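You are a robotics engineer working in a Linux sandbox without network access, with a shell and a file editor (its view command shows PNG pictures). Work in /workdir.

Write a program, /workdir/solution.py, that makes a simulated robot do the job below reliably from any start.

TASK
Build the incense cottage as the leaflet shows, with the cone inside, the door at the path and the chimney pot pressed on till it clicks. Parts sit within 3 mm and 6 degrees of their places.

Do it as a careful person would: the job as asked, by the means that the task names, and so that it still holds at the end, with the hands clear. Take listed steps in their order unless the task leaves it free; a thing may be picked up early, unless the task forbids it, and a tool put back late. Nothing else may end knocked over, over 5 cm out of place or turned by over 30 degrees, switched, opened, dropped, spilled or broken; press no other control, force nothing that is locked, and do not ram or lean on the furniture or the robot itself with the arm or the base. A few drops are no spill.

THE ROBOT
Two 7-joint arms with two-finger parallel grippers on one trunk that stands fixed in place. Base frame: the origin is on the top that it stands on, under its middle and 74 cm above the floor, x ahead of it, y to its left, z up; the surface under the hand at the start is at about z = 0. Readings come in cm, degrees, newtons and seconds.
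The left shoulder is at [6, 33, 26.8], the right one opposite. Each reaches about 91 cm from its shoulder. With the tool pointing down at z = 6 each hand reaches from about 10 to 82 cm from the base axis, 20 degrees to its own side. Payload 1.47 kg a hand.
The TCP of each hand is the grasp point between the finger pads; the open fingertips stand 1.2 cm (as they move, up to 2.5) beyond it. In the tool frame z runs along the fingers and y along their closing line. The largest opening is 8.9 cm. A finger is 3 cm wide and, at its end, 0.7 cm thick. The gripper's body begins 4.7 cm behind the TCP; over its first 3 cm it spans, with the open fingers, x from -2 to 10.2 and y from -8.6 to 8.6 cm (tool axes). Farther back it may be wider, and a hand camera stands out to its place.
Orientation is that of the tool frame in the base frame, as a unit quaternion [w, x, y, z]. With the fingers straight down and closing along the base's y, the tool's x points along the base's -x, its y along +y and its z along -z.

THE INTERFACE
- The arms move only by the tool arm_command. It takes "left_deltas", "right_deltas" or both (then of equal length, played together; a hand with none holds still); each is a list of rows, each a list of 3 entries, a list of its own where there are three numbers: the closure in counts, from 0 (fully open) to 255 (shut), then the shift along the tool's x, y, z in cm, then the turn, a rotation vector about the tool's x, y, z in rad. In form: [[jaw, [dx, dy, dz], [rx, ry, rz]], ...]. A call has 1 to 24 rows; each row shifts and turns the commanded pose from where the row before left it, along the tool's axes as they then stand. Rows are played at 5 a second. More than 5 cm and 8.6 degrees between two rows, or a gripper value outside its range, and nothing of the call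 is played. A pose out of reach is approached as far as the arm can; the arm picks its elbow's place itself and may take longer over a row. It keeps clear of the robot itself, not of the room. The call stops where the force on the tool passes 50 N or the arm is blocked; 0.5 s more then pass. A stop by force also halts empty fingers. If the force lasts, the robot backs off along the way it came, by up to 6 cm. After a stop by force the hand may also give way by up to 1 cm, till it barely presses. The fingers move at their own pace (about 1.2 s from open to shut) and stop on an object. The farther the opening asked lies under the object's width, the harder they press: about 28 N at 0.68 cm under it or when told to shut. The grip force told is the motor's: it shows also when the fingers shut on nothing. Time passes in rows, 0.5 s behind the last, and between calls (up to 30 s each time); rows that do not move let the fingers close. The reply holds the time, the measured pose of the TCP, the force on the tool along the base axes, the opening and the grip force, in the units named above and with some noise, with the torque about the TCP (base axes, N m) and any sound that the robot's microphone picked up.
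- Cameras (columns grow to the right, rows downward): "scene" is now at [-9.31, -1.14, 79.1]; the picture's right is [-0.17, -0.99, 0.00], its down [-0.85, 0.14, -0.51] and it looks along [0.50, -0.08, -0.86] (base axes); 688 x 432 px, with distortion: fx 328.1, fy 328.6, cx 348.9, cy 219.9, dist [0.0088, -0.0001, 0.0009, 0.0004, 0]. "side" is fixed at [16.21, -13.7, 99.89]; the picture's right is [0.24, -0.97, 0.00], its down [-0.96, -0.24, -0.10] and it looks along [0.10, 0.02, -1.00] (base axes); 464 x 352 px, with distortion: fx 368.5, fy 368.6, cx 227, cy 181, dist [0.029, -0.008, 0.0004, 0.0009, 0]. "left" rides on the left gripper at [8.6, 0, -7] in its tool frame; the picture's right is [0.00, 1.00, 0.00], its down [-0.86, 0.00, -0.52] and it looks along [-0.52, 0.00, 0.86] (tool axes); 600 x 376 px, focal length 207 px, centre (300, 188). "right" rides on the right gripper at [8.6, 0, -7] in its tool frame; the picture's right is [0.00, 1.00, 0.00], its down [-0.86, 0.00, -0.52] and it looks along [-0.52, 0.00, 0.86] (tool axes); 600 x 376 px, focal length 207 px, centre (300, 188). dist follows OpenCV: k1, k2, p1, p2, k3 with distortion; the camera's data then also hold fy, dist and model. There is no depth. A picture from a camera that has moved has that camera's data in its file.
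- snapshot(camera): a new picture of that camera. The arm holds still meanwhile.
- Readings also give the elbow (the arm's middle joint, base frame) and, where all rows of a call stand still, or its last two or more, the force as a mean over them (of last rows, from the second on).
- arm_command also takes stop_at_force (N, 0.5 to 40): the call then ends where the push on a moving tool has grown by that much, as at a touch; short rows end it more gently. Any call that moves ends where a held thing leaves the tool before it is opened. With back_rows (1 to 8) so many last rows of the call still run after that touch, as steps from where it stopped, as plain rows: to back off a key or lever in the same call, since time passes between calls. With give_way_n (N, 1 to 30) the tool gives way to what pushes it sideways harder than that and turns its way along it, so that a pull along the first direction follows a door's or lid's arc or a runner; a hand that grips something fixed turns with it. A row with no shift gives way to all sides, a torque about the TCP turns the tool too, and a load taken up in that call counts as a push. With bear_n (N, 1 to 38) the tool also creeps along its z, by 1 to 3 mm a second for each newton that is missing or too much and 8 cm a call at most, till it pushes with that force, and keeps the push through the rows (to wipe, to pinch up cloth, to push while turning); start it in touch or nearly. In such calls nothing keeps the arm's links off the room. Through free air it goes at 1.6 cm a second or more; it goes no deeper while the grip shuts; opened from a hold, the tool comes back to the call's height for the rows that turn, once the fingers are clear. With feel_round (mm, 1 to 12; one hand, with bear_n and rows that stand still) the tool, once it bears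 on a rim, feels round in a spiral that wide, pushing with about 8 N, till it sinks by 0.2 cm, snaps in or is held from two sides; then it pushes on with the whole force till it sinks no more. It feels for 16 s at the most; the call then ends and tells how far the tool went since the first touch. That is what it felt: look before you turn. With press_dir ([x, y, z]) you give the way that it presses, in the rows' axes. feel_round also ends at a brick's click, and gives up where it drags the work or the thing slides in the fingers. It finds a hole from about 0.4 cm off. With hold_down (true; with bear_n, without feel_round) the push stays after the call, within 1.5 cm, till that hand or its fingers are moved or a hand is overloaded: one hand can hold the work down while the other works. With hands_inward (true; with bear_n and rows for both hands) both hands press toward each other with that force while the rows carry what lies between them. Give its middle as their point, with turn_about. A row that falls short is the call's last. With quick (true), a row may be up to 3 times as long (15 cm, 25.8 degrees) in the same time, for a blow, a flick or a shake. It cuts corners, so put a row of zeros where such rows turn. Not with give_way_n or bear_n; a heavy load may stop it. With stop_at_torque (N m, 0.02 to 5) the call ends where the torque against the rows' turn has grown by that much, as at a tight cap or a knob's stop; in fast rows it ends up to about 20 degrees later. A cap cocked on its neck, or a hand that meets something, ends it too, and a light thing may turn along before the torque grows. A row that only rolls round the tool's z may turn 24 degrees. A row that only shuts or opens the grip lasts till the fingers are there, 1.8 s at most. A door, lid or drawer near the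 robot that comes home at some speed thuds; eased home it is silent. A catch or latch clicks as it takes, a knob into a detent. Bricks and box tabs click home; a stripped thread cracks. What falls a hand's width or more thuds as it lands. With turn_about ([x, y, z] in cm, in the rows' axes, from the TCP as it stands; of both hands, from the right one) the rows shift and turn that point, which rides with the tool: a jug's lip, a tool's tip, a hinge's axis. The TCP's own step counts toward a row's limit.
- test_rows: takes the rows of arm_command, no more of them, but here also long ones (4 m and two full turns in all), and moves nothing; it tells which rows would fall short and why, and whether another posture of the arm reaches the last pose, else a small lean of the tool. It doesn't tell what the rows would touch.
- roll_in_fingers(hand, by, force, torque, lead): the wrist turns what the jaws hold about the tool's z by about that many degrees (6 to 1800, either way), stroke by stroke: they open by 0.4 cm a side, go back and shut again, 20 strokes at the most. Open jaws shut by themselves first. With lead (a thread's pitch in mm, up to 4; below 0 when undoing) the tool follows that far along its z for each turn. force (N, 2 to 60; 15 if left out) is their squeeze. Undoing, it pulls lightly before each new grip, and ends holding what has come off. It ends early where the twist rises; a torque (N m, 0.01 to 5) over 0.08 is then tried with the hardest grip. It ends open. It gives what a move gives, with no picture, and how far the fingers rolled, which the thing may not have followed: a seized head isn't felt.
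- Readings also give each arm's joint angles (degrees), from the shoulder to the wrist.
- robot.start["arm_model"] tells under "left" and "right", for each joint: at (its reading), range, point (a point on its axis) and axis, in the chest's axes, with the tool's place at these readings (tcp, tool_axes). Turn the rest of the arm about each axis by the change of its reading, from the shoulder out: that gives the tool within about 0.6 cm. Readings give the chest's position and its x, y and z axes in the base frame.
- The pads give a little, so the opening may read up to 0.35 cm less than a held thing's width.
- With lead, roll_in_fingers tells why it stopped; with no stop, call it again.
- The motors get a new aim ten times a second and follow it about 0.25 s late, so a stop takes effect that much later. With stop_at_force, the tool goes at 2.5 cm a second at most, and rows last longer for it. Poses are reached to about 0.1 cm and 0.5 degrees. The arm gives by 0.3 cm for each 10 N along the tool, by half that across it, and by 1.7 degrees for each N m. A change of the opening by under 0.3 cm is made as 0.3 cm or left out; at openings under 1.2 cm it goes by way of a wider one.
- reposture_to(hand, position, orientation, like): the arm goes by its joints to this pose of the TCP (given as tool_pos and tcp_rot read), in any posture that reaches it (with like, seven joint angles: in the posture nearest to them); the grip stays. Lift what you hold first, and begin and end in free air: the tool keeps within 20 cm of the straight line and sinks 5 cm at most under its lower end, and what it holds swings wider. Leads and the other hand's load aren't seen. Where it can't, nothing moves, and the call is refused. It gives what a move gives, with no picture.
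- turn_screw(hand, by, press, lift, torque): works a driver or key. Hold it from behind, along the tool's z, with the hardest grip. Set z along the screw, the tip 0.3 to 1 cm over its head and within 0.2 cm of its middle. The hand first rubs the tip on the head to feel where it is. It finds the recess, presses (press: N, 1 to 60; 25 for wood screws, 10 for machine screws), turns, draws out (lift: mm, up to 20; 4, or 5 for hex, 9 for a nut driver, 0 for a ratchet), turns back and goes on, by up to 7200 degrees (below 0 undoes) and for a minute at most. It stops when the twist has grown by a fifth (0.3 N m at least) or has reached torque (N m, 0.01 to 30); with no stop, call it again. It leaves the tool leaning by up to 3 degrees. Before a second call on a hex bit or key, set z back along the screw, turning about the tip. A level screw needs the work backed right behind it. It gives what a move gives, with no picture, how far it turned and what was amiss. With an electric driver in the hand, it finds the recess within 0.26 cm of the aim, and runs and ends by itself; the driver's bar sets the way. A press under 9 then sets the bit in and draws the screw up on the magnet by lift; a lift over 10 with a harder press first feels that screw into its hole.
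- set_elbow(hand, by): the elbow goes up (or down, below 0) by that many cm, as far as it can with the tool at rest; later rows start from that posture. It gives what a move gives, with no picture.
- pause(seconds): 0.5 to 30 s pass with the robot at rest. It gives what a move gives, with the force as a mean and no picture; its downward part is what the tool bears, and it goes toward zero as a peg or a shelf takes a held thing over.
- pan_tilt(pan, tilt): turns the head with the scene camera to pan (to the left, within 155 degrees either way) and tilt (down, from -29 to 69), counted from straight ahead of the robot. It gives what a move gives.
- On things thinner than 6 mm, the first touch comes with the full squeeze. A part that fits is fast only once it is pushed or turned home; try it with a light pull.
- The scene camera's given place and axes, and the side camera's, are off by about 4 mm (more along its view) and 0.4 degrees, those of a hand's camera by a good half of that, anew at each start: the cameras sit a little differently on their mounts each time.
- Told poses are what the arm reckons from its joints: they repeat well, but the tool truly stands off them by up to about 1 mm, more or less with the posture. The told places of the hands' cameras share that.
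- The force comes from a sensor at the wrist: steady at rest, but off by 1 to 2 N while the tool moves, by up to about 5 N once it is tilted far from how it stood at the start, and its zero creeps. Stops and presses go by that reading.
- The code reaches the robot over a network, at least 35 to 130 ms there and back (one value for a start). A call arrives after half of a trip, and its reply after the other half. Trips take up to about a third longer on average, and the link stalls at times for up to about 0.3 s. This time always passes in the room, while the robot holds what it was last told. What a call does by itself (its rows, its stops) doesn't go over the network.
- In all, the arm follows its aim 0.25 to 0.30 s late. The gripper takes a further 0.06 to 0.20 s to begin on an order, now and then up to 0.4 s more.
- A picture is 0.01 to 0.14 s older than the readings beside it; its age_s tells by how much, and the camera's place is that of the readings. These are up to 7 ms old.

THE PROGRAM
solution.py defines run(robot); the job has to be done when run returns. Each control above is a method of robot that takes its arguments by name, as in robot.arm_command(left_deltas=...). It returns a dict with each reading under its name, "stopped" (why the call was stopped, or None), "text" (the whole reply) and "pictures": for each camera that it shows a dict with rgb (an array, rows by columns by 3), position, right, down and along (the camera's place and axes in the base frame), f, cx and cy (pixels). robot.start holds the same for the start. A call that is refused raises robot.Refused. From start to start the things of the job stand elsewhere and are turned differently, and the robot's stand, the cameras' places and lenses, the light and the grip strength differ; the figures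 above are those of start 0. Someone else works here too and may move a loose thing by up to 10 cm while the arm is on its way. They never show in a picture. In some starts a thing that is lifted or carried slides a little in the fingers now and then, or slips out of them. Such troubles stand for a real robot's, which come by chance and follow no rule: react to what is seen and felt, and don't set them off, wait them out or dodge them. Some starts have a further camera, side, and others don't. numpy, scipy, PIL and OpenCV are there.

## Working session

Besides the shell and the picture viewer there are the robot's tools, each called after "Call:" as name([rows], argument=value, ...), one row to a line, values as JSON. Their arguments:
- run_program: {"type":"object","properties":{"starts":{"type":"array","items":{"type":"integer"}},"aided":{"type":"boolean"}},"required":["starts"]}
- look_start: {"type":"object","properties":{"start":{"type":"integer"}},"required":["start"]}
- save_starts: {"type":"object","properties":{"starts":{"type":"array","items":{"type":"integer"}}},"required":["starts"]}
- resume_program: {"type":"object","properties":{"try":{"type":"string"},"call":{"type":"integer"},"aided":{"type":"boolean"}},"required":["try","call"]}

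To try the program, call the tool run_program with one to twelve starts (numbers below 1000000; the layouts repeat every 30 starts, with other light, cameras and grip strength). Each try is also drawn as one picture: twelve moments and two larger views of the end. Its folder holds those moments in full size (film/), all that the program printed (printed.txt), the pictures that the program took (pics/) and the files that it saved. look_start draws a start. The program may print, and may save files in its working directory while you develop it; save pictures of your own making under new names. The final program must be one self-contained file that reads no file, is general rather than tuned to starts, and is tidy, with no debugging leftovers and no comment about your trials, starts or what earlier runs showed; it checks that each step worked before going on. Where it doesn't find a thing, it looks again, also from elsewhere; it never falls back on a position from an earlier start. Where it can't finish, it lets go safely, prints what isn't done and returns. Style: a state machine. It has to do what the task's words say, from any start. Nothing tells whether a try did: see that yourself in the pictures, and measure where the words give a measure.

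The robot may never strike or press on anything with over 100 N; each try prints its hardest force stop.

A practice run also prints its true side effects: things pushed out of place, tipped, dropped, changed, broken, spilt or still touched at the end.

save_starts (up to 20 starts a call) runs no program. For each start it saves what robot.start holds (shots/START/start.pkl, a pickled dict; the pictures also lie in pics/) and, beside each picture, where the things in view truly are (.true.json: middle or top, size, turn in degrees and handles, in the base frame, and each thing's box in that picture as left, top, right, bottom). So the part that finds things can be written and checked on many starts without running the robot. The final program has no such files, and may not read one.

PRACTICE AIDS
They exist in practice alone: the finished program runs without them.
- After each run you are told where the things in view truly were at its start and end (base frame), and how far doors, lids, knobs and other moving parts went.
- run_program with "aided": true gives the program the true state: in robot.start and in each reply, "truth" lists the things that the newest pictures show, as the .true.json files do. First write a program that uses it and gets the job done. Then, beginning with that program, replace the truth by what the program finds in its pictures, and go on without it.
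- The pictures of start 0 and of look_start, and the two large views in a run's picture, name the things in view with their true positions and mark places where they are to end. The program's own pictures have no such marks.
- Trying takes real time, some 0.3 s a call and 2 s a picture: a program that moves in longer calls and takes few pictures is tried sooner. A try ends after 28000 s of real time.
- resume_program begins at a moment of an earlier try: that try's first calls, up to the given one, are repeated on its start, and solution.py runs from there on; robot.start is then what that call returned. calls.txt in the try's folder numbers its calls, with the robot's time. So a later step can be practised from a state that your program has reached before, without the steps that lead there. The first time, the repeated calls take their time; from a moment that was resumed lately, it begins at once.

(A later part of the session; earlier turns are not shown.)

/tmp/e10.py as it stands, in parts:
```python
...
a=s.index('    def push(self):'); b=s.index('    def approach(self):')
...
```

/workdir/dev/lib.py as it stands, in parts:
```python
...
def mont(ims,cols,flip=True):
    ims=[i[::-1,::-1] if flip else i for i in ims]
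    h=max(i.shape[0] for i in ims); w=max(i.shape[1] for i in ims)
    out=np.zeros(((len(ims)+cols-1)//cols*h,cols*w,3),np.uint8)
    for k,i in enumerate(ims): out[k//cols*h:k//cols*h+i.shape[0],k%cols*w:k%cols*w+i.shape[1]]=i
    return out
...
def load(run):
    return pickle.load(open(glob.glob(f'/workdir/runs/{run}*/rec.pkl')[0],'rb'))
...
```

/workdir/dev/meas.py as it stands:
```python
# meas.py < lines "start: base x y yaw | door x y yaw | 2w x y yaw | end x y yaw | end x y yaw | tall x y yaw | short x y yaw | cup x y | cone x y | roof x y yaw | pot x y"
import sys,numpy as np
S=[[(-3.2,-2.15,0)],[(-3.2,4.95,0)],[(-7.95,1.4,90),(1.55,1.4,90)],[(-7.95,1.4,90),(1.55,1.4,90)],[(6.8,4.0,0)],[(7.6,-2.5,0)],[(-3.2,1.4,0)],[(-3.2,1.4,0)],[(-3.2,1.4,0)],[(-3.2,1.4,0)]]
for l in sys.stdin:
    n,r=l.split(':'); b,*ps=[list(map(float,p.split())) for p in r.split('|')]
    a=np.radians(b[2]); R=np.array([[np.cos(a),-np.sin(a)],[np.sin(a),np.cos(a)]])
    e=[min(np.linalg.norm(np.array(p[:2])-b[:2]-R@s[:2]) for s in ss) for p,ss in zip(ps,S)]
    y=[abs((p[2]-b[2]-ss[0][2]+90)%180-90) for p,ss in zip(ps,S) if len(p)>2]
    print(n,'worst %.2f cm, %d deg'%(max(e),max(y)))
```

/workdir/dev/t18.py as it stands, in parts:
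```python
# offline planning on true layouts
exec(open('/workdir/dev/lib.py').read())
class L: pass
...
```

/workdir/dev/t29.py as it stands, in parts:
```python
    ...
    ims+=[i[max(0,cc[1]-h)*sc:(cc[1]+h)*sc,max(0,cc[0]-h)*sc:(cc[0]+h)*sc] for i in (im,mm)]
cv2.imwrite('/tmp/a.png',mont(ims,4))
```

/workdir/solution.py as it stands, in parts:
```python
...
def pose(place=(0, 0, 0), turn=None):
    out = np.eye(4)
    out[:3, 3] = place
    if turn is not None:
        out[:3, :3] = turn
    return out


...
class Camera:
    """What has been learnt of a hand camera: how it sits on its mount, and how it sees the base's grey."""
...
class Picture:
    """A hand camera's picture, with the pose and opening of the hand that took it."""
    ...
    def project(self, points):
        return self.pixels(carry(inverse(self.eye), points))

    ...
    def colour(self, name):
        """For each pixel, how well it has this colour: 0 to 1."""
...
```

Call:
run_program(starts=[133,134,135,136,137,138,139,140,141,142], aided=false)

```text
start 133: the program ran to its end; ended at 496 s after 282 calls; force stops 0; side effects: none; picture: runs/062_start133/film.png
truly, at the start (base frame, cm): cottage base middle [35.1, -10.9, 1.2], turned -87.0 degrees; door wall middle [30.4, 7.0, 4.9], turned -85.0 degrees; two-window wall middle [35.6, 7.5, 4.9], turned -85.0 degrees; end wall middle [29.9, -30.6, 4.9], turned -101.0 degrees; end wall middle [35.0, -31.5, 4.9], turned -101.0 degrees; tall fir middle [40.7, 8.0, 6.0], turned -85.0 degrees; short fir middle [24.8, -29.6, 4.5], turned -101.0 degrees; burner cup middle [19.6, 9.4, 1.1], turned 124.0 degrees; incense cone middle [20.4, 4.8, 1.7], turned 15.0 degrees; cottage roof middle [49.7, -8.0, 3.6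], turned -91.0 degrees; chimney pot middle [49.9, -27.1, 1.3], turned -124.0 degrees; cottage leaflet middle [64.9, -12.0, 13.3], turned -90.0 degrees; panel rack middle [29.9, -30.6, 1.0], turned -101.0 degrees; wall rack middle [35.6, 7.5, 1.0], turned -85.0 degrees; mould divider middle [35.8, -53.5, 4.7], turned -90.0 degrees; mould divider middle [31.2, -53.5, 4.7], turned -90.0 degrees
truly, at the end (base frame, cm): cottage base middle [35.1, -11.0, 1.2], turned -87.0 degrees; door wall middle [32.8, -7.8, 5.3], turned 93.0 degrees; two-window wall middle [39.8, -7.5, 5.3], turned -87.0 degrees; end wall middle [36.6, -12.4, 5.3], turned 4.0 degrees; end wall middle [36.0, -2.9, 5.3], turned -177.0 degrees; tall fir middle [39.5, -17.6, 6.4], turned 91.0 degrees; short fir middle [33.0, -18.7, 4.9], turned 93.0 degrees; burner cup middle [36.3, -7.7, 2.6], turned 122.0 degrees; cottage roof middle [36.4, -7.7, 12.0], turned 93.0 degrees; chimney pot middle [36.4, -7.7, 15.9], turned -124.0 degrees; cottage leaflet middle [64.9, -12.0, 13.3], turned -90.0 degrees; panel rack middle [29.9, -30.6, 1.0], turned -101.0 degrees; vanity slab middle [36.0, 49.0, 1.0], turned -90.0 degrees; wall rack middle [35.5, 7.5, 1.0], turned -85.0 degrees

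start 134: the program ran to its end; ended at 465 s after 277 calls; force stops 0; side effects: none; picture: runs/062_start134/film.png
truly, at the start (base frame, cm): cottage base middle [35.3, -12.9, 1.2], turned -96.0 degrees; door wall middle [31.8, 12.1, 4.9], turned -112.0 degrees; two-window wall middle [36.6, 10.2, 4.9], turned -112.0 degrees; end wall middle [33.6, -32.6, 4.9], turned -95.0 degrees; end wall middle [38.8, -33.0, 4.9], turned -95.0 degrees; tall fir middle [41.5, 8.2, 6.0], turned -112.0 degrees; short fir middle [28.4, -32.2, 4.5], turned -95.0 degrees; burner cup middle [22.8, 6.0, 1.1], turned -88.0 degrees; incense cone middle [21.6, -28.5, 1.7], turned -105.0 degrees; cottage roof middle [50.2, -7.7, 3.6], turned -87.0 degrees; chimney pot middle [47.0, -34.7, 1.3], turned -118.0 degrees; cottage leaflet middle [64.9, -12.0, 13.3], turned -90.0 degrees; wall rack middle [36.6, 10.2, 1.0], turned -112.0 degrees; mould divider middle [40.4, -53.5, 4.7], turned -90.0 degrees; mould divider middle [35.8, -53.5, 4.7], turned -90.0 degrees; mould divider middle [31.2, -53.5, 4.7], turned -90.0 degrees
truly, at the end (base frame, cm): cottage base middle [35.3, -12.9, 1.2], turned -96.0 degrees; door wall middle [33.5, -9.5, 5.3], turned -97.0 degrees; two-window wall middle [40.6, -10.2, 5.3], turned 84.0 degrees; end wall middle [36.5, -14.6, 5.3], turned -6.0 degrees; end wall middle [37.5, -5.1, 5.3], turned 174.0 degrees; tall fir middle [38.6, -20.0, 6.4], turned 84.0 degrees; short fir middle [32.1, -20.2, 4.9], turned -96.0 degrees; burner cup middle [36.9, -9.9, 2.6], turned -71.0 degrees; incense cone middle [36.9, -9.8, 4.7], turned -7.0 degrees; cottage roof middle [37.0, -9.8, 12.0], turned 84.0 degrees; chimney pot middle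 [37.0, -9.8, 15.9], turned -100.0 degrees; panel rack middle [33.6, -32.6, 1.0], turned -95.0 degrees; cottage leaflet middle [64.9, -12.0, 13.3], turned -90.0 degrees; vanity slab middle [36.0, 49.0, 1.0], turned -90.0 degrees; wall rack middle [36.6, 10.2, 1.0], turned -112.0 degrees

start 135: the program ran to its end; ended at 533 s after 303 calls; force stops 0; side effects: none; picture: runs/062_start135/film.png
truly, at the start (base frame, cm): cottage base middle [36.0, -12.0, 1.2], turned -90.0 degrees; door wall middle [29.5, 11.2, 4.9], turned -101.0 degrees; two-window wall middle [34.6, 10.2, 4.9], turned -101.0 degrees; end wall middle [38.8, -33.1, 4.9], turned -90.0 degrees; end wall middle [44.0, -33.0, 4.9], turned -90.0 degrees; tall fir middle [39.7, 9.2, 6.0], turned -101.0 degrees; short fir middle [33.6, -33.1, 4.5], turned -90.0 degrees; burner cup middle [21.0, -11.6, 1.1], turned 138.0 degrees; incense cone middle [27.2, 1.1, 1.7], turned -102.0 degrees; cottage roof middle [50.5, -8.0, 3.6], turned -90.0 degrees; chimney pot middle [50.1, -21.4, 1.3], turned -146.0 degrees; panel rack middle [38.8, -33.1, 1.0], turned -90.0 degrees; cottage leaflet middle [64.9, -12.0, 13.3], turned -90.0 degrees; wall rack middle [34.6, 10.2, 1.0], turned -101.0 degrees; mould divider middle [40.4, -53.5, 4.7], turned -90.0 degrees; mould divider middle [35.8, -53.5, 4.7], turned -90.0 degrees
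truly, at the end (base frame, cm): cottage base middle [36.0, -12.0, 1.2], turned -90.0 degrees; door wall middle [33.8, -8.8, 5.3], turned 90.0 degrees; two-window wall middle [40.9, -8.8, 5.3], turned 90.0 degrees; end wall middle [37.4, -4.0, 5.3], turned 0.0 degrees; end wall middle [37.3, -13.6, 5.3], turned 0.0 degrees; tall fir middle [39.9, -18.8, 6.4], turned 89.0 degrees; short fir middle [33.4, -19.6, 4.9], turned -90.0 degrees; burner cup middle [37.4, -8.8, 2.6], turned 137.0 degrees; incense cone middle [37.4, -8.8, 4.7], turned -102.0 degrees; cottage roof middle [37.5, -8.7, 12.0], turned 90.0 degrees; chimney pot middle [37.5, -8.7, 15.9], turned -148.0 degrees; cottage leaflet middle [64.9, -12.0, 13.3], turned -90.0 degrees; panel rack middle [38.7, -33.1, 1.0], turned -89.0 degrees; vanity slab middle [36.0, 49.0, 1.0], turned -90.0 degrees; wall rack middle [34.6, 10.2, 1.0], turned -101.0 degrees

start 136: the program ran to its end; ended at 569 s after 326 calls; force stops 0; side effects: none; picture: runs/062_start136/film.png
truly, at the start (base frame, cm): cottage base middle [28.2, -18.4, 1.2], turned -93.0 degrees; door wall middle [15.4, 1.6, 4.9], turned -99.0 degrees; two-window wall middle [20.5, 0.7, 4.9], turned -99.0 degrees; end wall middle [31.0, -37.5, 4.9], turned -87.0 degrees; end wall middle [36.2, -37.2, 4.9], turned -87.0 degrees; tall fir middle [25.6, -0.1, 6.0], turned -99.0 degrees; short fir middle [25.8, -37.7, 4.5], turned -87.0 degrees; burner cup middle [11.9, -26.1, 1.1], turned -163.0 degrees; incense cone middle [10.0, -18.0, 1.7], turned -136.0 degrees; cottage roof middle [44.0, -13.7, 3.6], turned -106.0 degrees; chimney pot middle [42.4, -30.8, 1.3], turned 23.0 degrees; mould divider middle [35.4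, -58.5, 4.7], turned -90.0 degrees; mould divider middle [30.8, -58.5, 4.7], turned -90.0 degrees; mould divider middle [26.2, -58.5, 4.7], turned -90.0 degrees; panel rack middle [31.0, -37.5, 1.0], turned -87.0 degrees; divider rack middle [28.5, -58.5, 1.0], turned -90.0 degrees
truly, at the end (base frame, cm): cottage base middle [28.3, -18.4, 1.2], turned -93.0 degrees; door wall middle [26.3, -15.1, 5.3], turned 87.0 degrees; two-window wall middle [33.4, -15.5, 5.3], turned 87.0 degrees; end wall middle [29.6, -20.0, 5.3], turned -3.0 degrees; end wall middle [30.1, -10.5, 5.3], turned -3.0 degrees; tall fir middle [31.9, -25.4, 6.4], turned 88.0 degrees; short fir middle [25.4, -25.9, 4.9], turned -93.0 degrees; burner cup middle [29.9, -15.3, 2.6], turned 55.0 degrees; incense cone middle [29.8, -15.3, 4.7], turned -76.0 degrees; cottage roof middle [29.9, -15.2, 12.0], turned 87.0 degrees; chimney pot middle [29.9, -15.2, 15.9], turned -84.0 degrees; panel rack middle [30.9, -37.5, 1.0], turned -87.0 degrees; vanity slab middle [31.0, 44.0, 1.0], turned -90.0 degrees; cottage leaflet middle [59.9, -17.0, 13.3], turned -90.0 degrees; wall rack middle [20.5, 0.7, 1.0], turned -99.0 degrees

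start 137: the program ran to its end; ended at 466 s after 280 calls; force stops 0; side effects: none; picture: runs/062_start137/film.png
truly, at the start (base frame, cm): cottage base middle [34.9, -10.8, 1.2], turned -97.0 degrees; door wall middle [35.6, 13.5, 4.9], turned -119.0 degrees; two-window wall middle [40.1, 10.9, 4.9], turned -119.0 degrees; end wall middle [39.0, -33.3, 4.9], turned -87.0 degrees; end wall middle [44.2, -33.0, 4.9], turned -87.0 degrees; tall fir middle [44.7, 8.4, 6.0], turned -119.0 degrees; short fir middle [33.8, -33.5, 4.5], turned -87.0 degrees; burner cup middle [19.7, 7.4, 1.1], turned 172.0 degrees; incense cone middle [21.6, -26.6, 1.7], turned 121.0 degrees; cottage roof middle [50.5, -8.0, 3.6], turned -90.0 degrees; chimney pot middle [49.3, -19.8, 1.3], turned 140.0 degrees; mould divider middle [40.4, -53.5, 4.7], turned -90.0 degrees; mould divider middle [35.8, -53.5, 4.7], turned -90.0 degrees; mould divider middle [31.2, -53.5, 4.7], turned -90.0 degrees; cottage leaflet middle [64.9, -12.0, 13.3], turned -90.0 degrees; mould divider middle [26.6, -53.5, 4.7], turned -90.0 degrees
truly, at the end (base frame, cm): cottage base middle [34.8, -10.8, 1.2], turned -97.0 degrees; door wall middle [33.0, -7.3, 5.3], turned -97.0 degrees; two-window wall middle [40.2, -8.2, 5.3], turned 83.0 degrees; end wall middle [36.1, -12.5, 5.3], turned -7.0 degrees; end wall middle [37.2, -3.0, 5.3], turned -8.0 degrees; tall fir middle [38.0, -18.0, 6.4], turned 83.0 degrees; short fir middle [31.4, -18.1, 4.9], turned -97.0 degrees; burner cup middle [36.7, -7.8, 2.6], turned -166.0 degrees; incense cone middle [36.6, -7.7, 4.7], turned -100.0 degrees; cottage roof middle [36.7, -7.7, 12.0], turned 83.0 degrees; chimney pot middle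 [36.7, -7.7, 15.9], turned 140.0 degrees; cottage leaflet middle [64.9, -12.0, 13.3], turned -90.0 degrees; vanity slab middle [36.0, 49.0, 1.0], turned -90.0 degrees; panel rack middle [39.0, -33.3, 1.0], turned -87.0 degrees; wall rack middle [40.1, 10.9, 1.0], turned -119.0 degrees

start 138: the program ran to its end; ended at 471 s after 275 calls; force stops 0; side effects: none; picture: runs/062_start138/film.png
truly, at the start (base frame, cm): cottage base middle [32.0, -12.3, 1.2], turned -94.0 degrees; door wall middle [30.0, 5.8, 4.9], turned -91.0 degrees; two-window wall middle [35.1, 5.6, 4.9], turned -91.0 degrees; end wall middle [33.5, -32.1, 4.9], turned -80.0 degrees; end wall middle [38.7, -31.2, 4.9], turned -80.0 degrees; tall fir middle [40.3, 5.5, 6.0], turned -91.0 degrees; short fir middle [28.4, -33.0, 4.5], turned -80.0 degrees; burner cup middle [27.7, 17.1, 1.1], turned -149.0 degrees; incense cone middle [14.1, -16.8, 1.7], turned 161.0 degrees; cottage roof middle [47.8, -9.0, 3.6], turned -92.0 degrees; chimney pot middle [45.7, -21.4, 1.3], turned -174.0 degrees; mould divider middle [40.4, -53.5, 4.7], turned -90.0 degrees; mould divider middle [35.8, -53.5, 4.7], turned -90.0 degrees; mould divider middle [31.2, -53.5, 4.7], turned -90.0 degrees; mould divider middle [26.6, -53.5, 4.7], turned -90.0 degrees; divider rack middle [33.5, -53.5, 1.0], turned -90.0 degrees
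truly, at the end (base frame, cm): cottage base middle [32.0, -12.3, 1.2], turned -94.0 degrees; door wall middle [30.1, -8.9, 5.3], turned -95.0 degrees; two-window wall middle [37.2, -9.5, 5.3], turned 85.0 degrees; end wall middle [33.3, -14.0, 5.3], turned -4.0 degrees; end wall middle [34.0, -4.4, 5.3], turned 176.0 degrees; tall fir middle [35.5, -19.5, 6.4], turned 84.0 degrees; short fir middle [28.8, -19.7, 4.9], turned -94.0 degrees; burner cup middle [33.7, -9.2, 2.6], turned 49.0 degrees; incense cone middle [33.7, -9.1, 4.7], turned -99.0 degrees; cottage roof middle [33.8, -9.2, 12.0], turned 86.0 degrees; chimney pot middle [33.8, -9.2, 15.9], turned -9.0 degrees; panel rack middle [33.5, -32.1, 1.0], turned -80.0 degrees; vanity slab middle [36.0, 49.0, 1.0], turned -90.0 degrees; wall rack middle [35.1, 5.6, 1.0], turned -91.0 degrees; cottage leaflet middle [65.1, -9.2, 13.3], turned -90.0 degrees

start 139: the program ran to its end; ended at 466 s after 280 calls; force stops 0; side effects: none; picture: runs/062_start139/film.png
truly, at the start (base frame, cm): cottage base middle [33.1, -11.0, 1.2], turned -101.0 degrees; door wall middle [26.6, 9.6, 4.9], turned -99.0 degrees; two-window wall middle [31.8, 8.8, 4.9], turned -99.0 degrees; end wall middle [34.4, -30.3, 4.9], turned -89.0 degrees; end wall middle [39.6, -30.2, 4.9], turned -89.0 degrees; tall fir middle [36.9, 8.0, 6.0], turned -99.0 degrees; short fir middle [29.2, -30.4, 4.5], turned -89.0 degrees; burner cup middle [12.6, -25.3, 1.1], turned 89.0 degrees; incense cone middle [15.1, -12.9, 1.7], turned 168.0 degrees; cottage roof middle [49.8, -7.0, 3.6], turned -96.0 degrees; chimney pot middle [49.4, -23.1, 1.3], turned 58.0 degrees; mould divider middle [40.4, -53.5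, 4.7], turned -90.0 degrees; cottage leaflet middle [64.9, -12.0, 13.3], turned -90.0 degrees; wall rack middle [31.8, 8.8, 1.0], turned -99.0 degrees; mould divider middle [35.8, -53.5, 4.7], turned -90.0 degrees; mould divider middle [31.2, -53.5, 4.7], turned -90.0 degrees
truly, at the end (base frame, cm): cottage base middle [33.1, -11.0, 1.2], turned -101.0 degrees; door wall middle [31.6, -7.5, 5.3], turned -100.0 degrees; two-window wall middle [38.6, -8.7, 5.3], turned -101.0 degrees; end wall middle [34.2, -12.8, 5.3], turned -11.0 degrees; end wall middle [36.0, -3.4, 5.3], turned 169.0 degrees; tall fir middle [35.8, -18.4, 6.4], turned 79.0 degrees; short fir middle [29.3, -18.0, 4.9], turned -101.0 degrees; burner cup middle [35.0, -8.1, 2.6], turned 68.0 degrees; incense cone middle [35.0, -8.0, 4.7], turned 8.0 degrees; cottage roof middle [35.2, -8.0, 12.0], turned 79.0 degrees; chimney pot middle [35.2, -8.0, 15.9], turned -133.0 degrees; panel rack middle [34.3, -30.3, 1.0], turned -89.0 degrees; vanity slab middle [36.0, 49.0, 1.0], turned -90.0 degrees; cottage leaflet middle [64.9, -12.0, 13.3], turned -90.0 degrees; wall rack middle [31.8, 8.8, 1.0], turned -99.0 degrees

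start 140: the program ran to its end; ended at 493 s after 301 calls; force stops 0; side effects: none; picture: runs/062_start140/film.png
truly, at the start (base frame, cm): cottage base middle [31.7, -26.0, 1.2], turned -90.0 degrees; door wall middle [30.3, -3.2, 4.9], turned -97.0 degrees; two-window wall middle [35.5, -3.8, 4.9], turned -97.0 degrees; end wall middle [34.1, -48.2, 4.9], turned -85.0 degrees; end wall middle [39.3, -47.7, 4.9], turned -85.0 degrees; tall fir middle [40.6, -4.5, 6.0], turned -97.0 degrees; short fir middle [29.0, -48.7, 4.5], turned -85.0 degrees; burner cup middle [8.3, -42.7, 1.1], turned -81.0 degrees; incense cone middle [19.3, -28.5, 1.7], turned -128.0 degrees; cottage roof middle [45.5, -23.0, 3.6], turned -90.0 degrees; chimney pot middle [43.4, -34.6, 1.3], turned 12.0 degrees; wall rack middle [35.5, -3.8, 1.0], turned -97.0 degrees; tumbler top middle [37.0, 9.0, 1.0], turned -90.0 degrees; mould divider middle [21.6, -68.5, 4.7], turned -90.0 degrees; mould divider middle [26.2, -68.5, 4.7], turned -90.0 degrees; toothbrush tumbler middle [42.0, 17.5, 3.9], turned -90.0 degrees
truly, at the end (base frame, cm): cottage base middle [31.7, -26.0, 1.2], turned -90.0 degrees; door wall middle [29.5, -22.8, 5.3], turned 90.0 degrees; two-window wall middle [36.7, -22.8, 5.3], turned 90.0 degrees; end wall middle [33.2, -18.0, 5.3], turned 0.0 degrees; end wall middle [33.1, -27.5, 5.3], turned 0.0 degrees; tall fir middle [35.7, -32.8, 6.4], turned 90.0 degrees; short fir middle [29.2, -33.5, 4.9], turned -89.0 degrees; incense cone middle [33.1, -22.7, 4.7], turned -7.0 degrees; cottage roof middle [33.1, -22.7, 12.0], turned 90.0 degrees; chimney pot middle [33.1, -22.7, 15.9], turned 13.0 degrees; cottage leaflet middle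 [60.1, -27.7, 13.3], turned -89.0 degrees; panel rack middle [34.1, -48.2, 1.0], turned -84.0 degrees; wall rack middle [35.4, -3.8, 1.0], turned -97.0 degrees; vanity slab middle [31.0, 34.0, 1.0], turned -90.0 degrees

start 141: the program ran to its end; ended at 515 s after 325 calls; force stops 0; side effects: none; picture: runs/062_start141/film.png
truly, at the start (base frame, cm): cottage base middle [35.4, -18.8, 1.2], turned -85.0 degrees; door wall middle [38.4, 4.1, 4.9], turned -87.0 degrees; two-window wall middle [43.6, 4.4, 4.9], turned -87.0 degrees; end wall middle [32.0, -38.3, 4.9], turned -89.0 degrees; end wall middle [37.2, -38.2, 4.9], turned -89.0 degrees; tall fir middle [48.8, 4.7, 6.0], turned -87.0 degrees; short fir middle [26.8, -38.4, 4.5], turned -89.0 degrees; burner cup middle [45.9, -40.6, 1.1], turned -89.0 degrees; incense cone middle [23.4, -20.5, 1.7], turned -135.0 degrees; cottage roof middle [50.5, -13.0, 3.6], turned -90.0 degrees; chimney pot middle [48.8, -32.1, 1.3], turned -47.0 degrees; wall rack middle [43.6, 4.4, 1.0], turned -87.0 degrees; cottage leaflet middle [64.9, -17.0, 13.3], turned -90.0 degrees; panel rack middle [32.0, -38.3, 1.0], turned -89.0 degrees; mould divider middle [35.8, -58.5, 4.7], turned -90.0 degrees; mould divider middle [31.2, -58.5, 4.7], turned -90.0 degrees
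truly, at the end (base frame, cm): cottage base middle [35.4, -18.7, 1.2], turned -85.0 degrees; door wall middle [33.0, -15.7, 5.3], turned 95.0 degrees; two-window wall middle [40.1, -15.1, 5.3], turned -85.0 degrees; end wall middle [36.8, -20.2, 5.3], turned 5.0 degrees; end wall middle [36.1, -10.7, 5.3], turned -174.0 degrees; tall fir middle [39.9, -25.2, 6.4], turned -85.0 degrees; short fir middle [33.6, -26.5, 4.9], turned -85.0 degrees; burner cup middle [36.5, -15.4, 2.6], turned 173.0 degrees; incense cone middle [36.4, -15.5, 4.7], turned -135.0 degrees; cottage roof middle [36.6, -15.4, 12.0], turned 95.0 degrees; chimney pot middle [36.6, -15.4, 15.9], turned -47.0 degrees; panel rack middle [32.0, -38.3, 1.0], turned -89.0 degrees; cottage leaflet middle [64.9, -17.0, 13.3], turned -90.0 degrees; vanity slab middle [36.0, 44.0, 1.0], turned -90.0 degrees; wall rack middle [43.6, 4.4, 1.0], turned -87.0 degrees

start 142: the program ran to its end; ended at 631 s after 368 calls; force stops 0; side effects: none; picture: runs/062_start142/film.png
truly, at the start (base frame, cm): cottage base middle [32.7, -12.0, 1.2], turned -92.0 degrees; door wall middle [33.5, 9.7, 4.9], turned -73.0 degrees; two-window wall middle [38.5, 11.3, 4.9], turned -73.0 degrees; end wall middle [30.7, -31.0, 4.9], turned -81.0 degrees; end wall middle [35.9, -30.1, 4.9], turned -81.0 degrees; tall fir middle [43.5, 12.8, 6.0], turned -73.0 degrees; short fir middle [25.6, -31.8, 4.5], turned -81.0 degrees; burner cup middle [20.5, -16.1, 1.1], turned -62.0 degrees; incense cone middle [13.7, -2.8, 1.7], turned 155.0 degrees; cottage roof middle [48.2, -10.1, 3.6], turned -86.0 degrees; chimney pot middle [49.5, -22.8, 1.3], turned 111.0 degrees; mould divider middle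 [40.4, -53.5, 4.7], turned -90.0 degrees; mould divider middle [35.8, -53.5, 4.7], turned -90.0 degrees; cottage leaflet middle [64.7, -9.1, 13.3], turned -91.0 degrees; mould divider middle [31.2, -53.5, 4.7], turned -90.0 degrees; mould divider middle [26.6, -53.5, 4.7], turned -90.0 degrees
truly, at the end (base frame, cm): cottage base middle [32.8, -12.0, 1.2], turned -92.0 degrees; door wall middle [30.7, -8.6, 5.3], turned 88.0 degrees; two-window wall middle [37.8, -8.9, 5.3], turned 88.0 degrees; end wall middle [34.1, -13.6, 5.3], turned -2.0 degrees; end wall middle [34.4, -4.0, 5.3], turned -2.0 degrees; tall fir middle [36.6, -18.9, 6.4], turned 89.0 degrees; short fir middle [30.1, -19.4, 4.9], turned -91.0 degrees; burner cup middle [34.3, -8.9, 2.6], turned -64.0 degrees; incense cone middle [34.3, -8.8, 4.7], turned -104.0 degrees; cottage roof middle [34.4, -8.8, 12.0], turned 88.0 degrees; chimney pot middle [34.4, -8.8, 15.9], turned 127.0 degrees; panel rack middle [30.7, -31.0, 1.0], turned -81.0 degrees; vanity slab middle [36.0, 49.0, 1.0], turned -90.0 degrees; cottage leaflet middle [64.7, -9.1, 13.3], turned -91.0 degrees; wall rack middle [38.5, 11.3, 1.0], turned -73.0 degrees
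```

```bash
cd /workdir; python3 dev/meas.py <<'E'
129: 34.2 -10.7 -92|32.1 -7.5 -92|39.3 -7.7 89|35.5 -12.3 -2|35.9 -2.8 -3|38.0 -17.6 87|31.5 -18.2 -91|35.8 -7.6|35.7 -7.6|35.8 -7.5 88|35.8 -7.5
132: 34.7 -13.3 -95|32.9 -9.9 -95|40.0 -10.5 85|36.0 -15.0 -5|36.8 -5.5 175|38.1 -20.4 -95|31.6 -20.6 -95|36.4 -10.2|36.4 -10.2|36.5 -10.2 85|36.5 -10.2
133: 35.1 -11.0 -87|32.8 -7.8 93|39.8 -7.5 -87|36.6 -12.4 4|36.0 -2.9 -177|39.5 -17.6 91|33.0 -18.7 93|36.3 -7.7|36.4 -7.7|36.4 -7.7 93
134: 35.3 -12.9 -96|33.5 -9.5 -97|40.6 -10.2 84|36.5 -14.6 -6|37.5 -5.1 174|38.6 -20.0 84|32.1 -20.2 -96|36.9 -9.9|36.9 -9.8|37.0 -9.8 84|37.0 -9.8
135: 36.0 -12.0 -90|33.8 -8.8 90|40.9 -8.8 90|37.4 -4.0 0|37.3 -13.6 0|39.9 -18.8 89|33.4 -19.6 -90|37.4 -8.8|37.4 -8.8|37.5 -8.7 90|37.5 -8.7
136: 28.3 -18.4 -93|26.3 -15.1 87|33.4 -15.5 87|29.6 -20.0 -3|30.1 -10.5 -3|31.9 -25.4 88|25.4 -25.9 -93|29.9 -15.3|29.8 -15.3|29.9 -15.2 87|29.9 -15.2
137: 34.8 -10.8 -97|33.0 -7.3 -97|40.2 -8.2 83|36.1 -12.5 -7|37.2 -3.0 -8|38.0 -18.0 83|31.4 -18.1 -97|36.7 -7.8|36.6 -7.7|36.7 -7.7 83|36.7 -7.7
138: 32.0 -12.3 -94|30.1 -8.9 -95|37.2 -9.5 85|33.3 -14.0 -4|34.0 -4.4 176|35.5 -19.5 84|28.8 -19.7 -94|33.7 -9.2|33.7 -9.1|33.8 -9.2 86|33.8 -9.2
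139: 33.1 -11.0 -101|31.6 -7.5 -100|38.6 -8.7 -101|34.2 -12.8 -11|36.0 -3.4 169|35.8 -18.4 79|29.3 -18.0 -101|35.0 -8.1|35.0 -8.0|35.2 -8.0 79|35.2 -8.0
140: 31.7 -26.0 -90|29.5 -22.8 90|36.7 -22.8 90|33.2 -18.0 0|33.1 -27.5 0|35.7 -32.8 90|29.2 -33.5 -89|33.1 -22.7|33.1 -22.7|33.1 -22.7 90
141: 35.4 -18.7 -85|33.0 -15.7 95|40.1 -15.1 -85|36.8 -20.2 5|36.1 -10.7 -174|39.9 -25.2 -85|33.6 -26.5 -85|36.5 -15.4|36.4 -15.5|36.6 -15.4 95|36.6 -15.4
142: 32.8 -12.0 -92|30.7 -8.6 88|37.8 -8.9 88|34.1 -13.6 -2|34.4 -4.0 -2|36.6 -18.9 89|30.1 -19.4 -91|34.3 -8.9|34.3 -8.8|34.4 -8.8 88|34.4 -8.8
E
for d in runs/061_* runs/062_*; do echo -n "$d: $(cat $d/printed.txt)"; awk '{if($4=="pause" && $2-p>1.9) printf "pause2 at %s s (call %s); ",$2,$1; p=$2}' $d/calls.txt; echo; done; cmp solution.py runs/062_start142/solution.py && echo same
cat > /tmp/v.py <<'E'
exec(open('/workdir/dev/lib.py').read())
ims=[]
for run,pt in (('062_start133',(36.3,-7.7,4)),('062_start140',(33.1,-22.7,4))):
    fs=sorted(glob.glob(f'runs/{run}/pics/*_right.png')); got=[]
    for f in fs:
        j=json.load(open(f[:-3]+'json')); im=cv2.imread(f); j['rgb']=im[...,::-1]
        p=Picture(j,Camera(),pose((0,0,200)),0); c=p.project(np.array(pt,float)).astype(int)
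        if 60<c[0]<540 and 60<c[1]<316 and p.colour('purple')[c[1]-15:c[1]+15,c[0]-15:c[0]+15].sum()>40:
            got.append(cv2.putText(cv2.resize(im[c[1]-60:c[1]+60,c[0]-60:c[0]+60],None,fx=2.5,fy=2.5,interpolation=cv2.INTER_CUBIC),run[-3:]+' '+f[-13:-10],(5,20),0,.6,(255,255,255),2))
    ims+=got[-4:]
cv2.imwrite('/tmp/a.png',mont(ims,4,False))
E
timeout 200 python3 /tmp/v.py
```

```text
129 worst 0.10 cm, 1 deg
132 worst 0.13 cm, 0 deg
133 worst 0.12 cm, 2 deg
134 worst 0.14 cm, 1 deg
135 worst 0.14 cm, 1 deg
136 worst 0.08 cm, 1 deg
137 worst 0.15 cm, 1 deg
138 worst 0.18 cm, 2 deg
139 worst 0.17 cm, 1 deg
140 worst 0.11 cm, 1 deg
141 worst 0.16 cm, 1 deg
142 worst 0.14 cm, 1 deg
runs/061_start129: pause2 at 93.8 s (call 47); 
runs/061_start132: pause2 at 121.2 s (call 68); 
runs/062_start133: 
runs/062_start134: 
runs/062_start135: 
runs/062_start136: 
runs/062_start137: 
runs/062_start138: 
runs/062_start139: 
runs/062_start140: 
runs/062_start141: pause2 at 88.2 s (call 47); 
runs/062_start142: pause2 at 463.3 s (call 280); 
same
```

View /tmp/a.png

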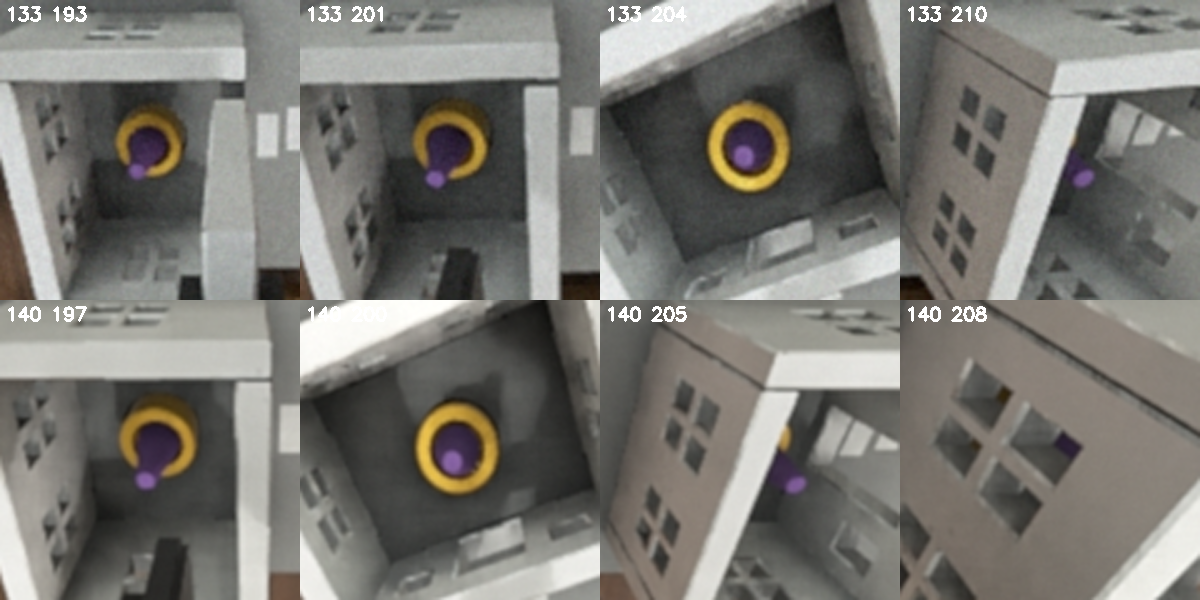

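```bash
cd /workdir; for d in $(ls -d runs/00[1-9]_* runs/041_* runs/042_*); do echo "$d lines $(wc -l < $d/solution.py) calls $(wc -l < $d/calls.txt) truth-mentions $(grep -c truth $d/solution.py) | $(head -c 110 $d/printed.txt | tr '\n' ' ')"; done; cmp solution.py solution_v10.py && echo final in place
```

```text
runs/002_start1 lines  calls  truth-mentions  | 
runs/004_start0 lines 58 calls 2 truth-mentions 1 | ['Refused', 'start'] [{'name': 'cottage base', 'centre': [32.2, -13.9, 1.2], 'size': [21.0, 15.0, 2.4], 'yaw':
runs/005_start0 lines 56 calls 21 truth-mentions 1 | move left [ 45. -10.  30.] err [-0.06 -0.04  0.05] [0.23 0.   0.11] None J [30.3, 22.6, 23.2, 77.3, -8.9, 82.1
runs/006_start0 lines 89 calls 114 truth-mentions 1 | move right [ 35. -50.  33.] err [-0.08 -0.01  0.03] [0.11 0.   0.  ] None J [-55.4, -29.9, 18.9, 126.3, 9.4, 8
runs/007_start0 lines 90 calls 76 truth-mentions 1 | move right [ 35. -50.  33.] err [-0.09 -0.05  0.04] [0.11 0.   0.  ] None J [-55.4, -29.9, 18.9, 126.2, 9.4, 8
runs/008_start0 lines 70 calls 88 truth-mentions 1 |  12  | [ 0.02 -0.05  0.02] [ 0.2 -0.  -0.2] | [-0.07  0.01  0.04] [ 0.   0.  -0.4] 8 2  | [ 0.   -0.07  0.11] 
runs/009_start20 lines  calls  truth-mentions  | 
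runs/041_start62 lines 1918 calls 448 truth-mentions 0 | Not done: the outer end wall does not go in. Not in place: outer end wall, inner end wall, door wall, roof, ch
runs/041_start63 lines 1918 calls 854 truth-mentions 0 | Not done: the outer end wall was not found. Not in place: outer end wall, inner end wall, door wall, roof, chi
runs/041_start64 lines 1918 calls 587 truth-mentions 0 | Not done: the outer end wall was not found. Not in place: outer end wall, inner end wall, door wall, roof, chi
runs/041_start65 lines 1918 calls 741 truth-mentions 0 | Not done: the inner end wall was not found. Not in place: inner end wall, door wall, roof, chimney pot, short 
runs/042_start62 lines 1928 calls 293 truth-mentions 0 | 
runs/042_start63 lines 1928 calls 281 truth-mentions 0 | 
final in placebash: runs/002_start1/solution.py: No such file or directory
bash: runs/002_start1/calls.txt: No such file or directory
grep: runs/002_start1/solution.py: No such file or directory
head: cannot open 'runs/002_start1/printed.txt' for reading: No such file or directory
bash: runs/009_start20/solution.py: No such file or directory
bash: runs/009_start20/calls.txt: No such file or directory
grep: runs/009_start20/solution.py: No such file or directory
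head: cannot open 'runs/009_start20/printed.txt' for reading: No such file or directory
```

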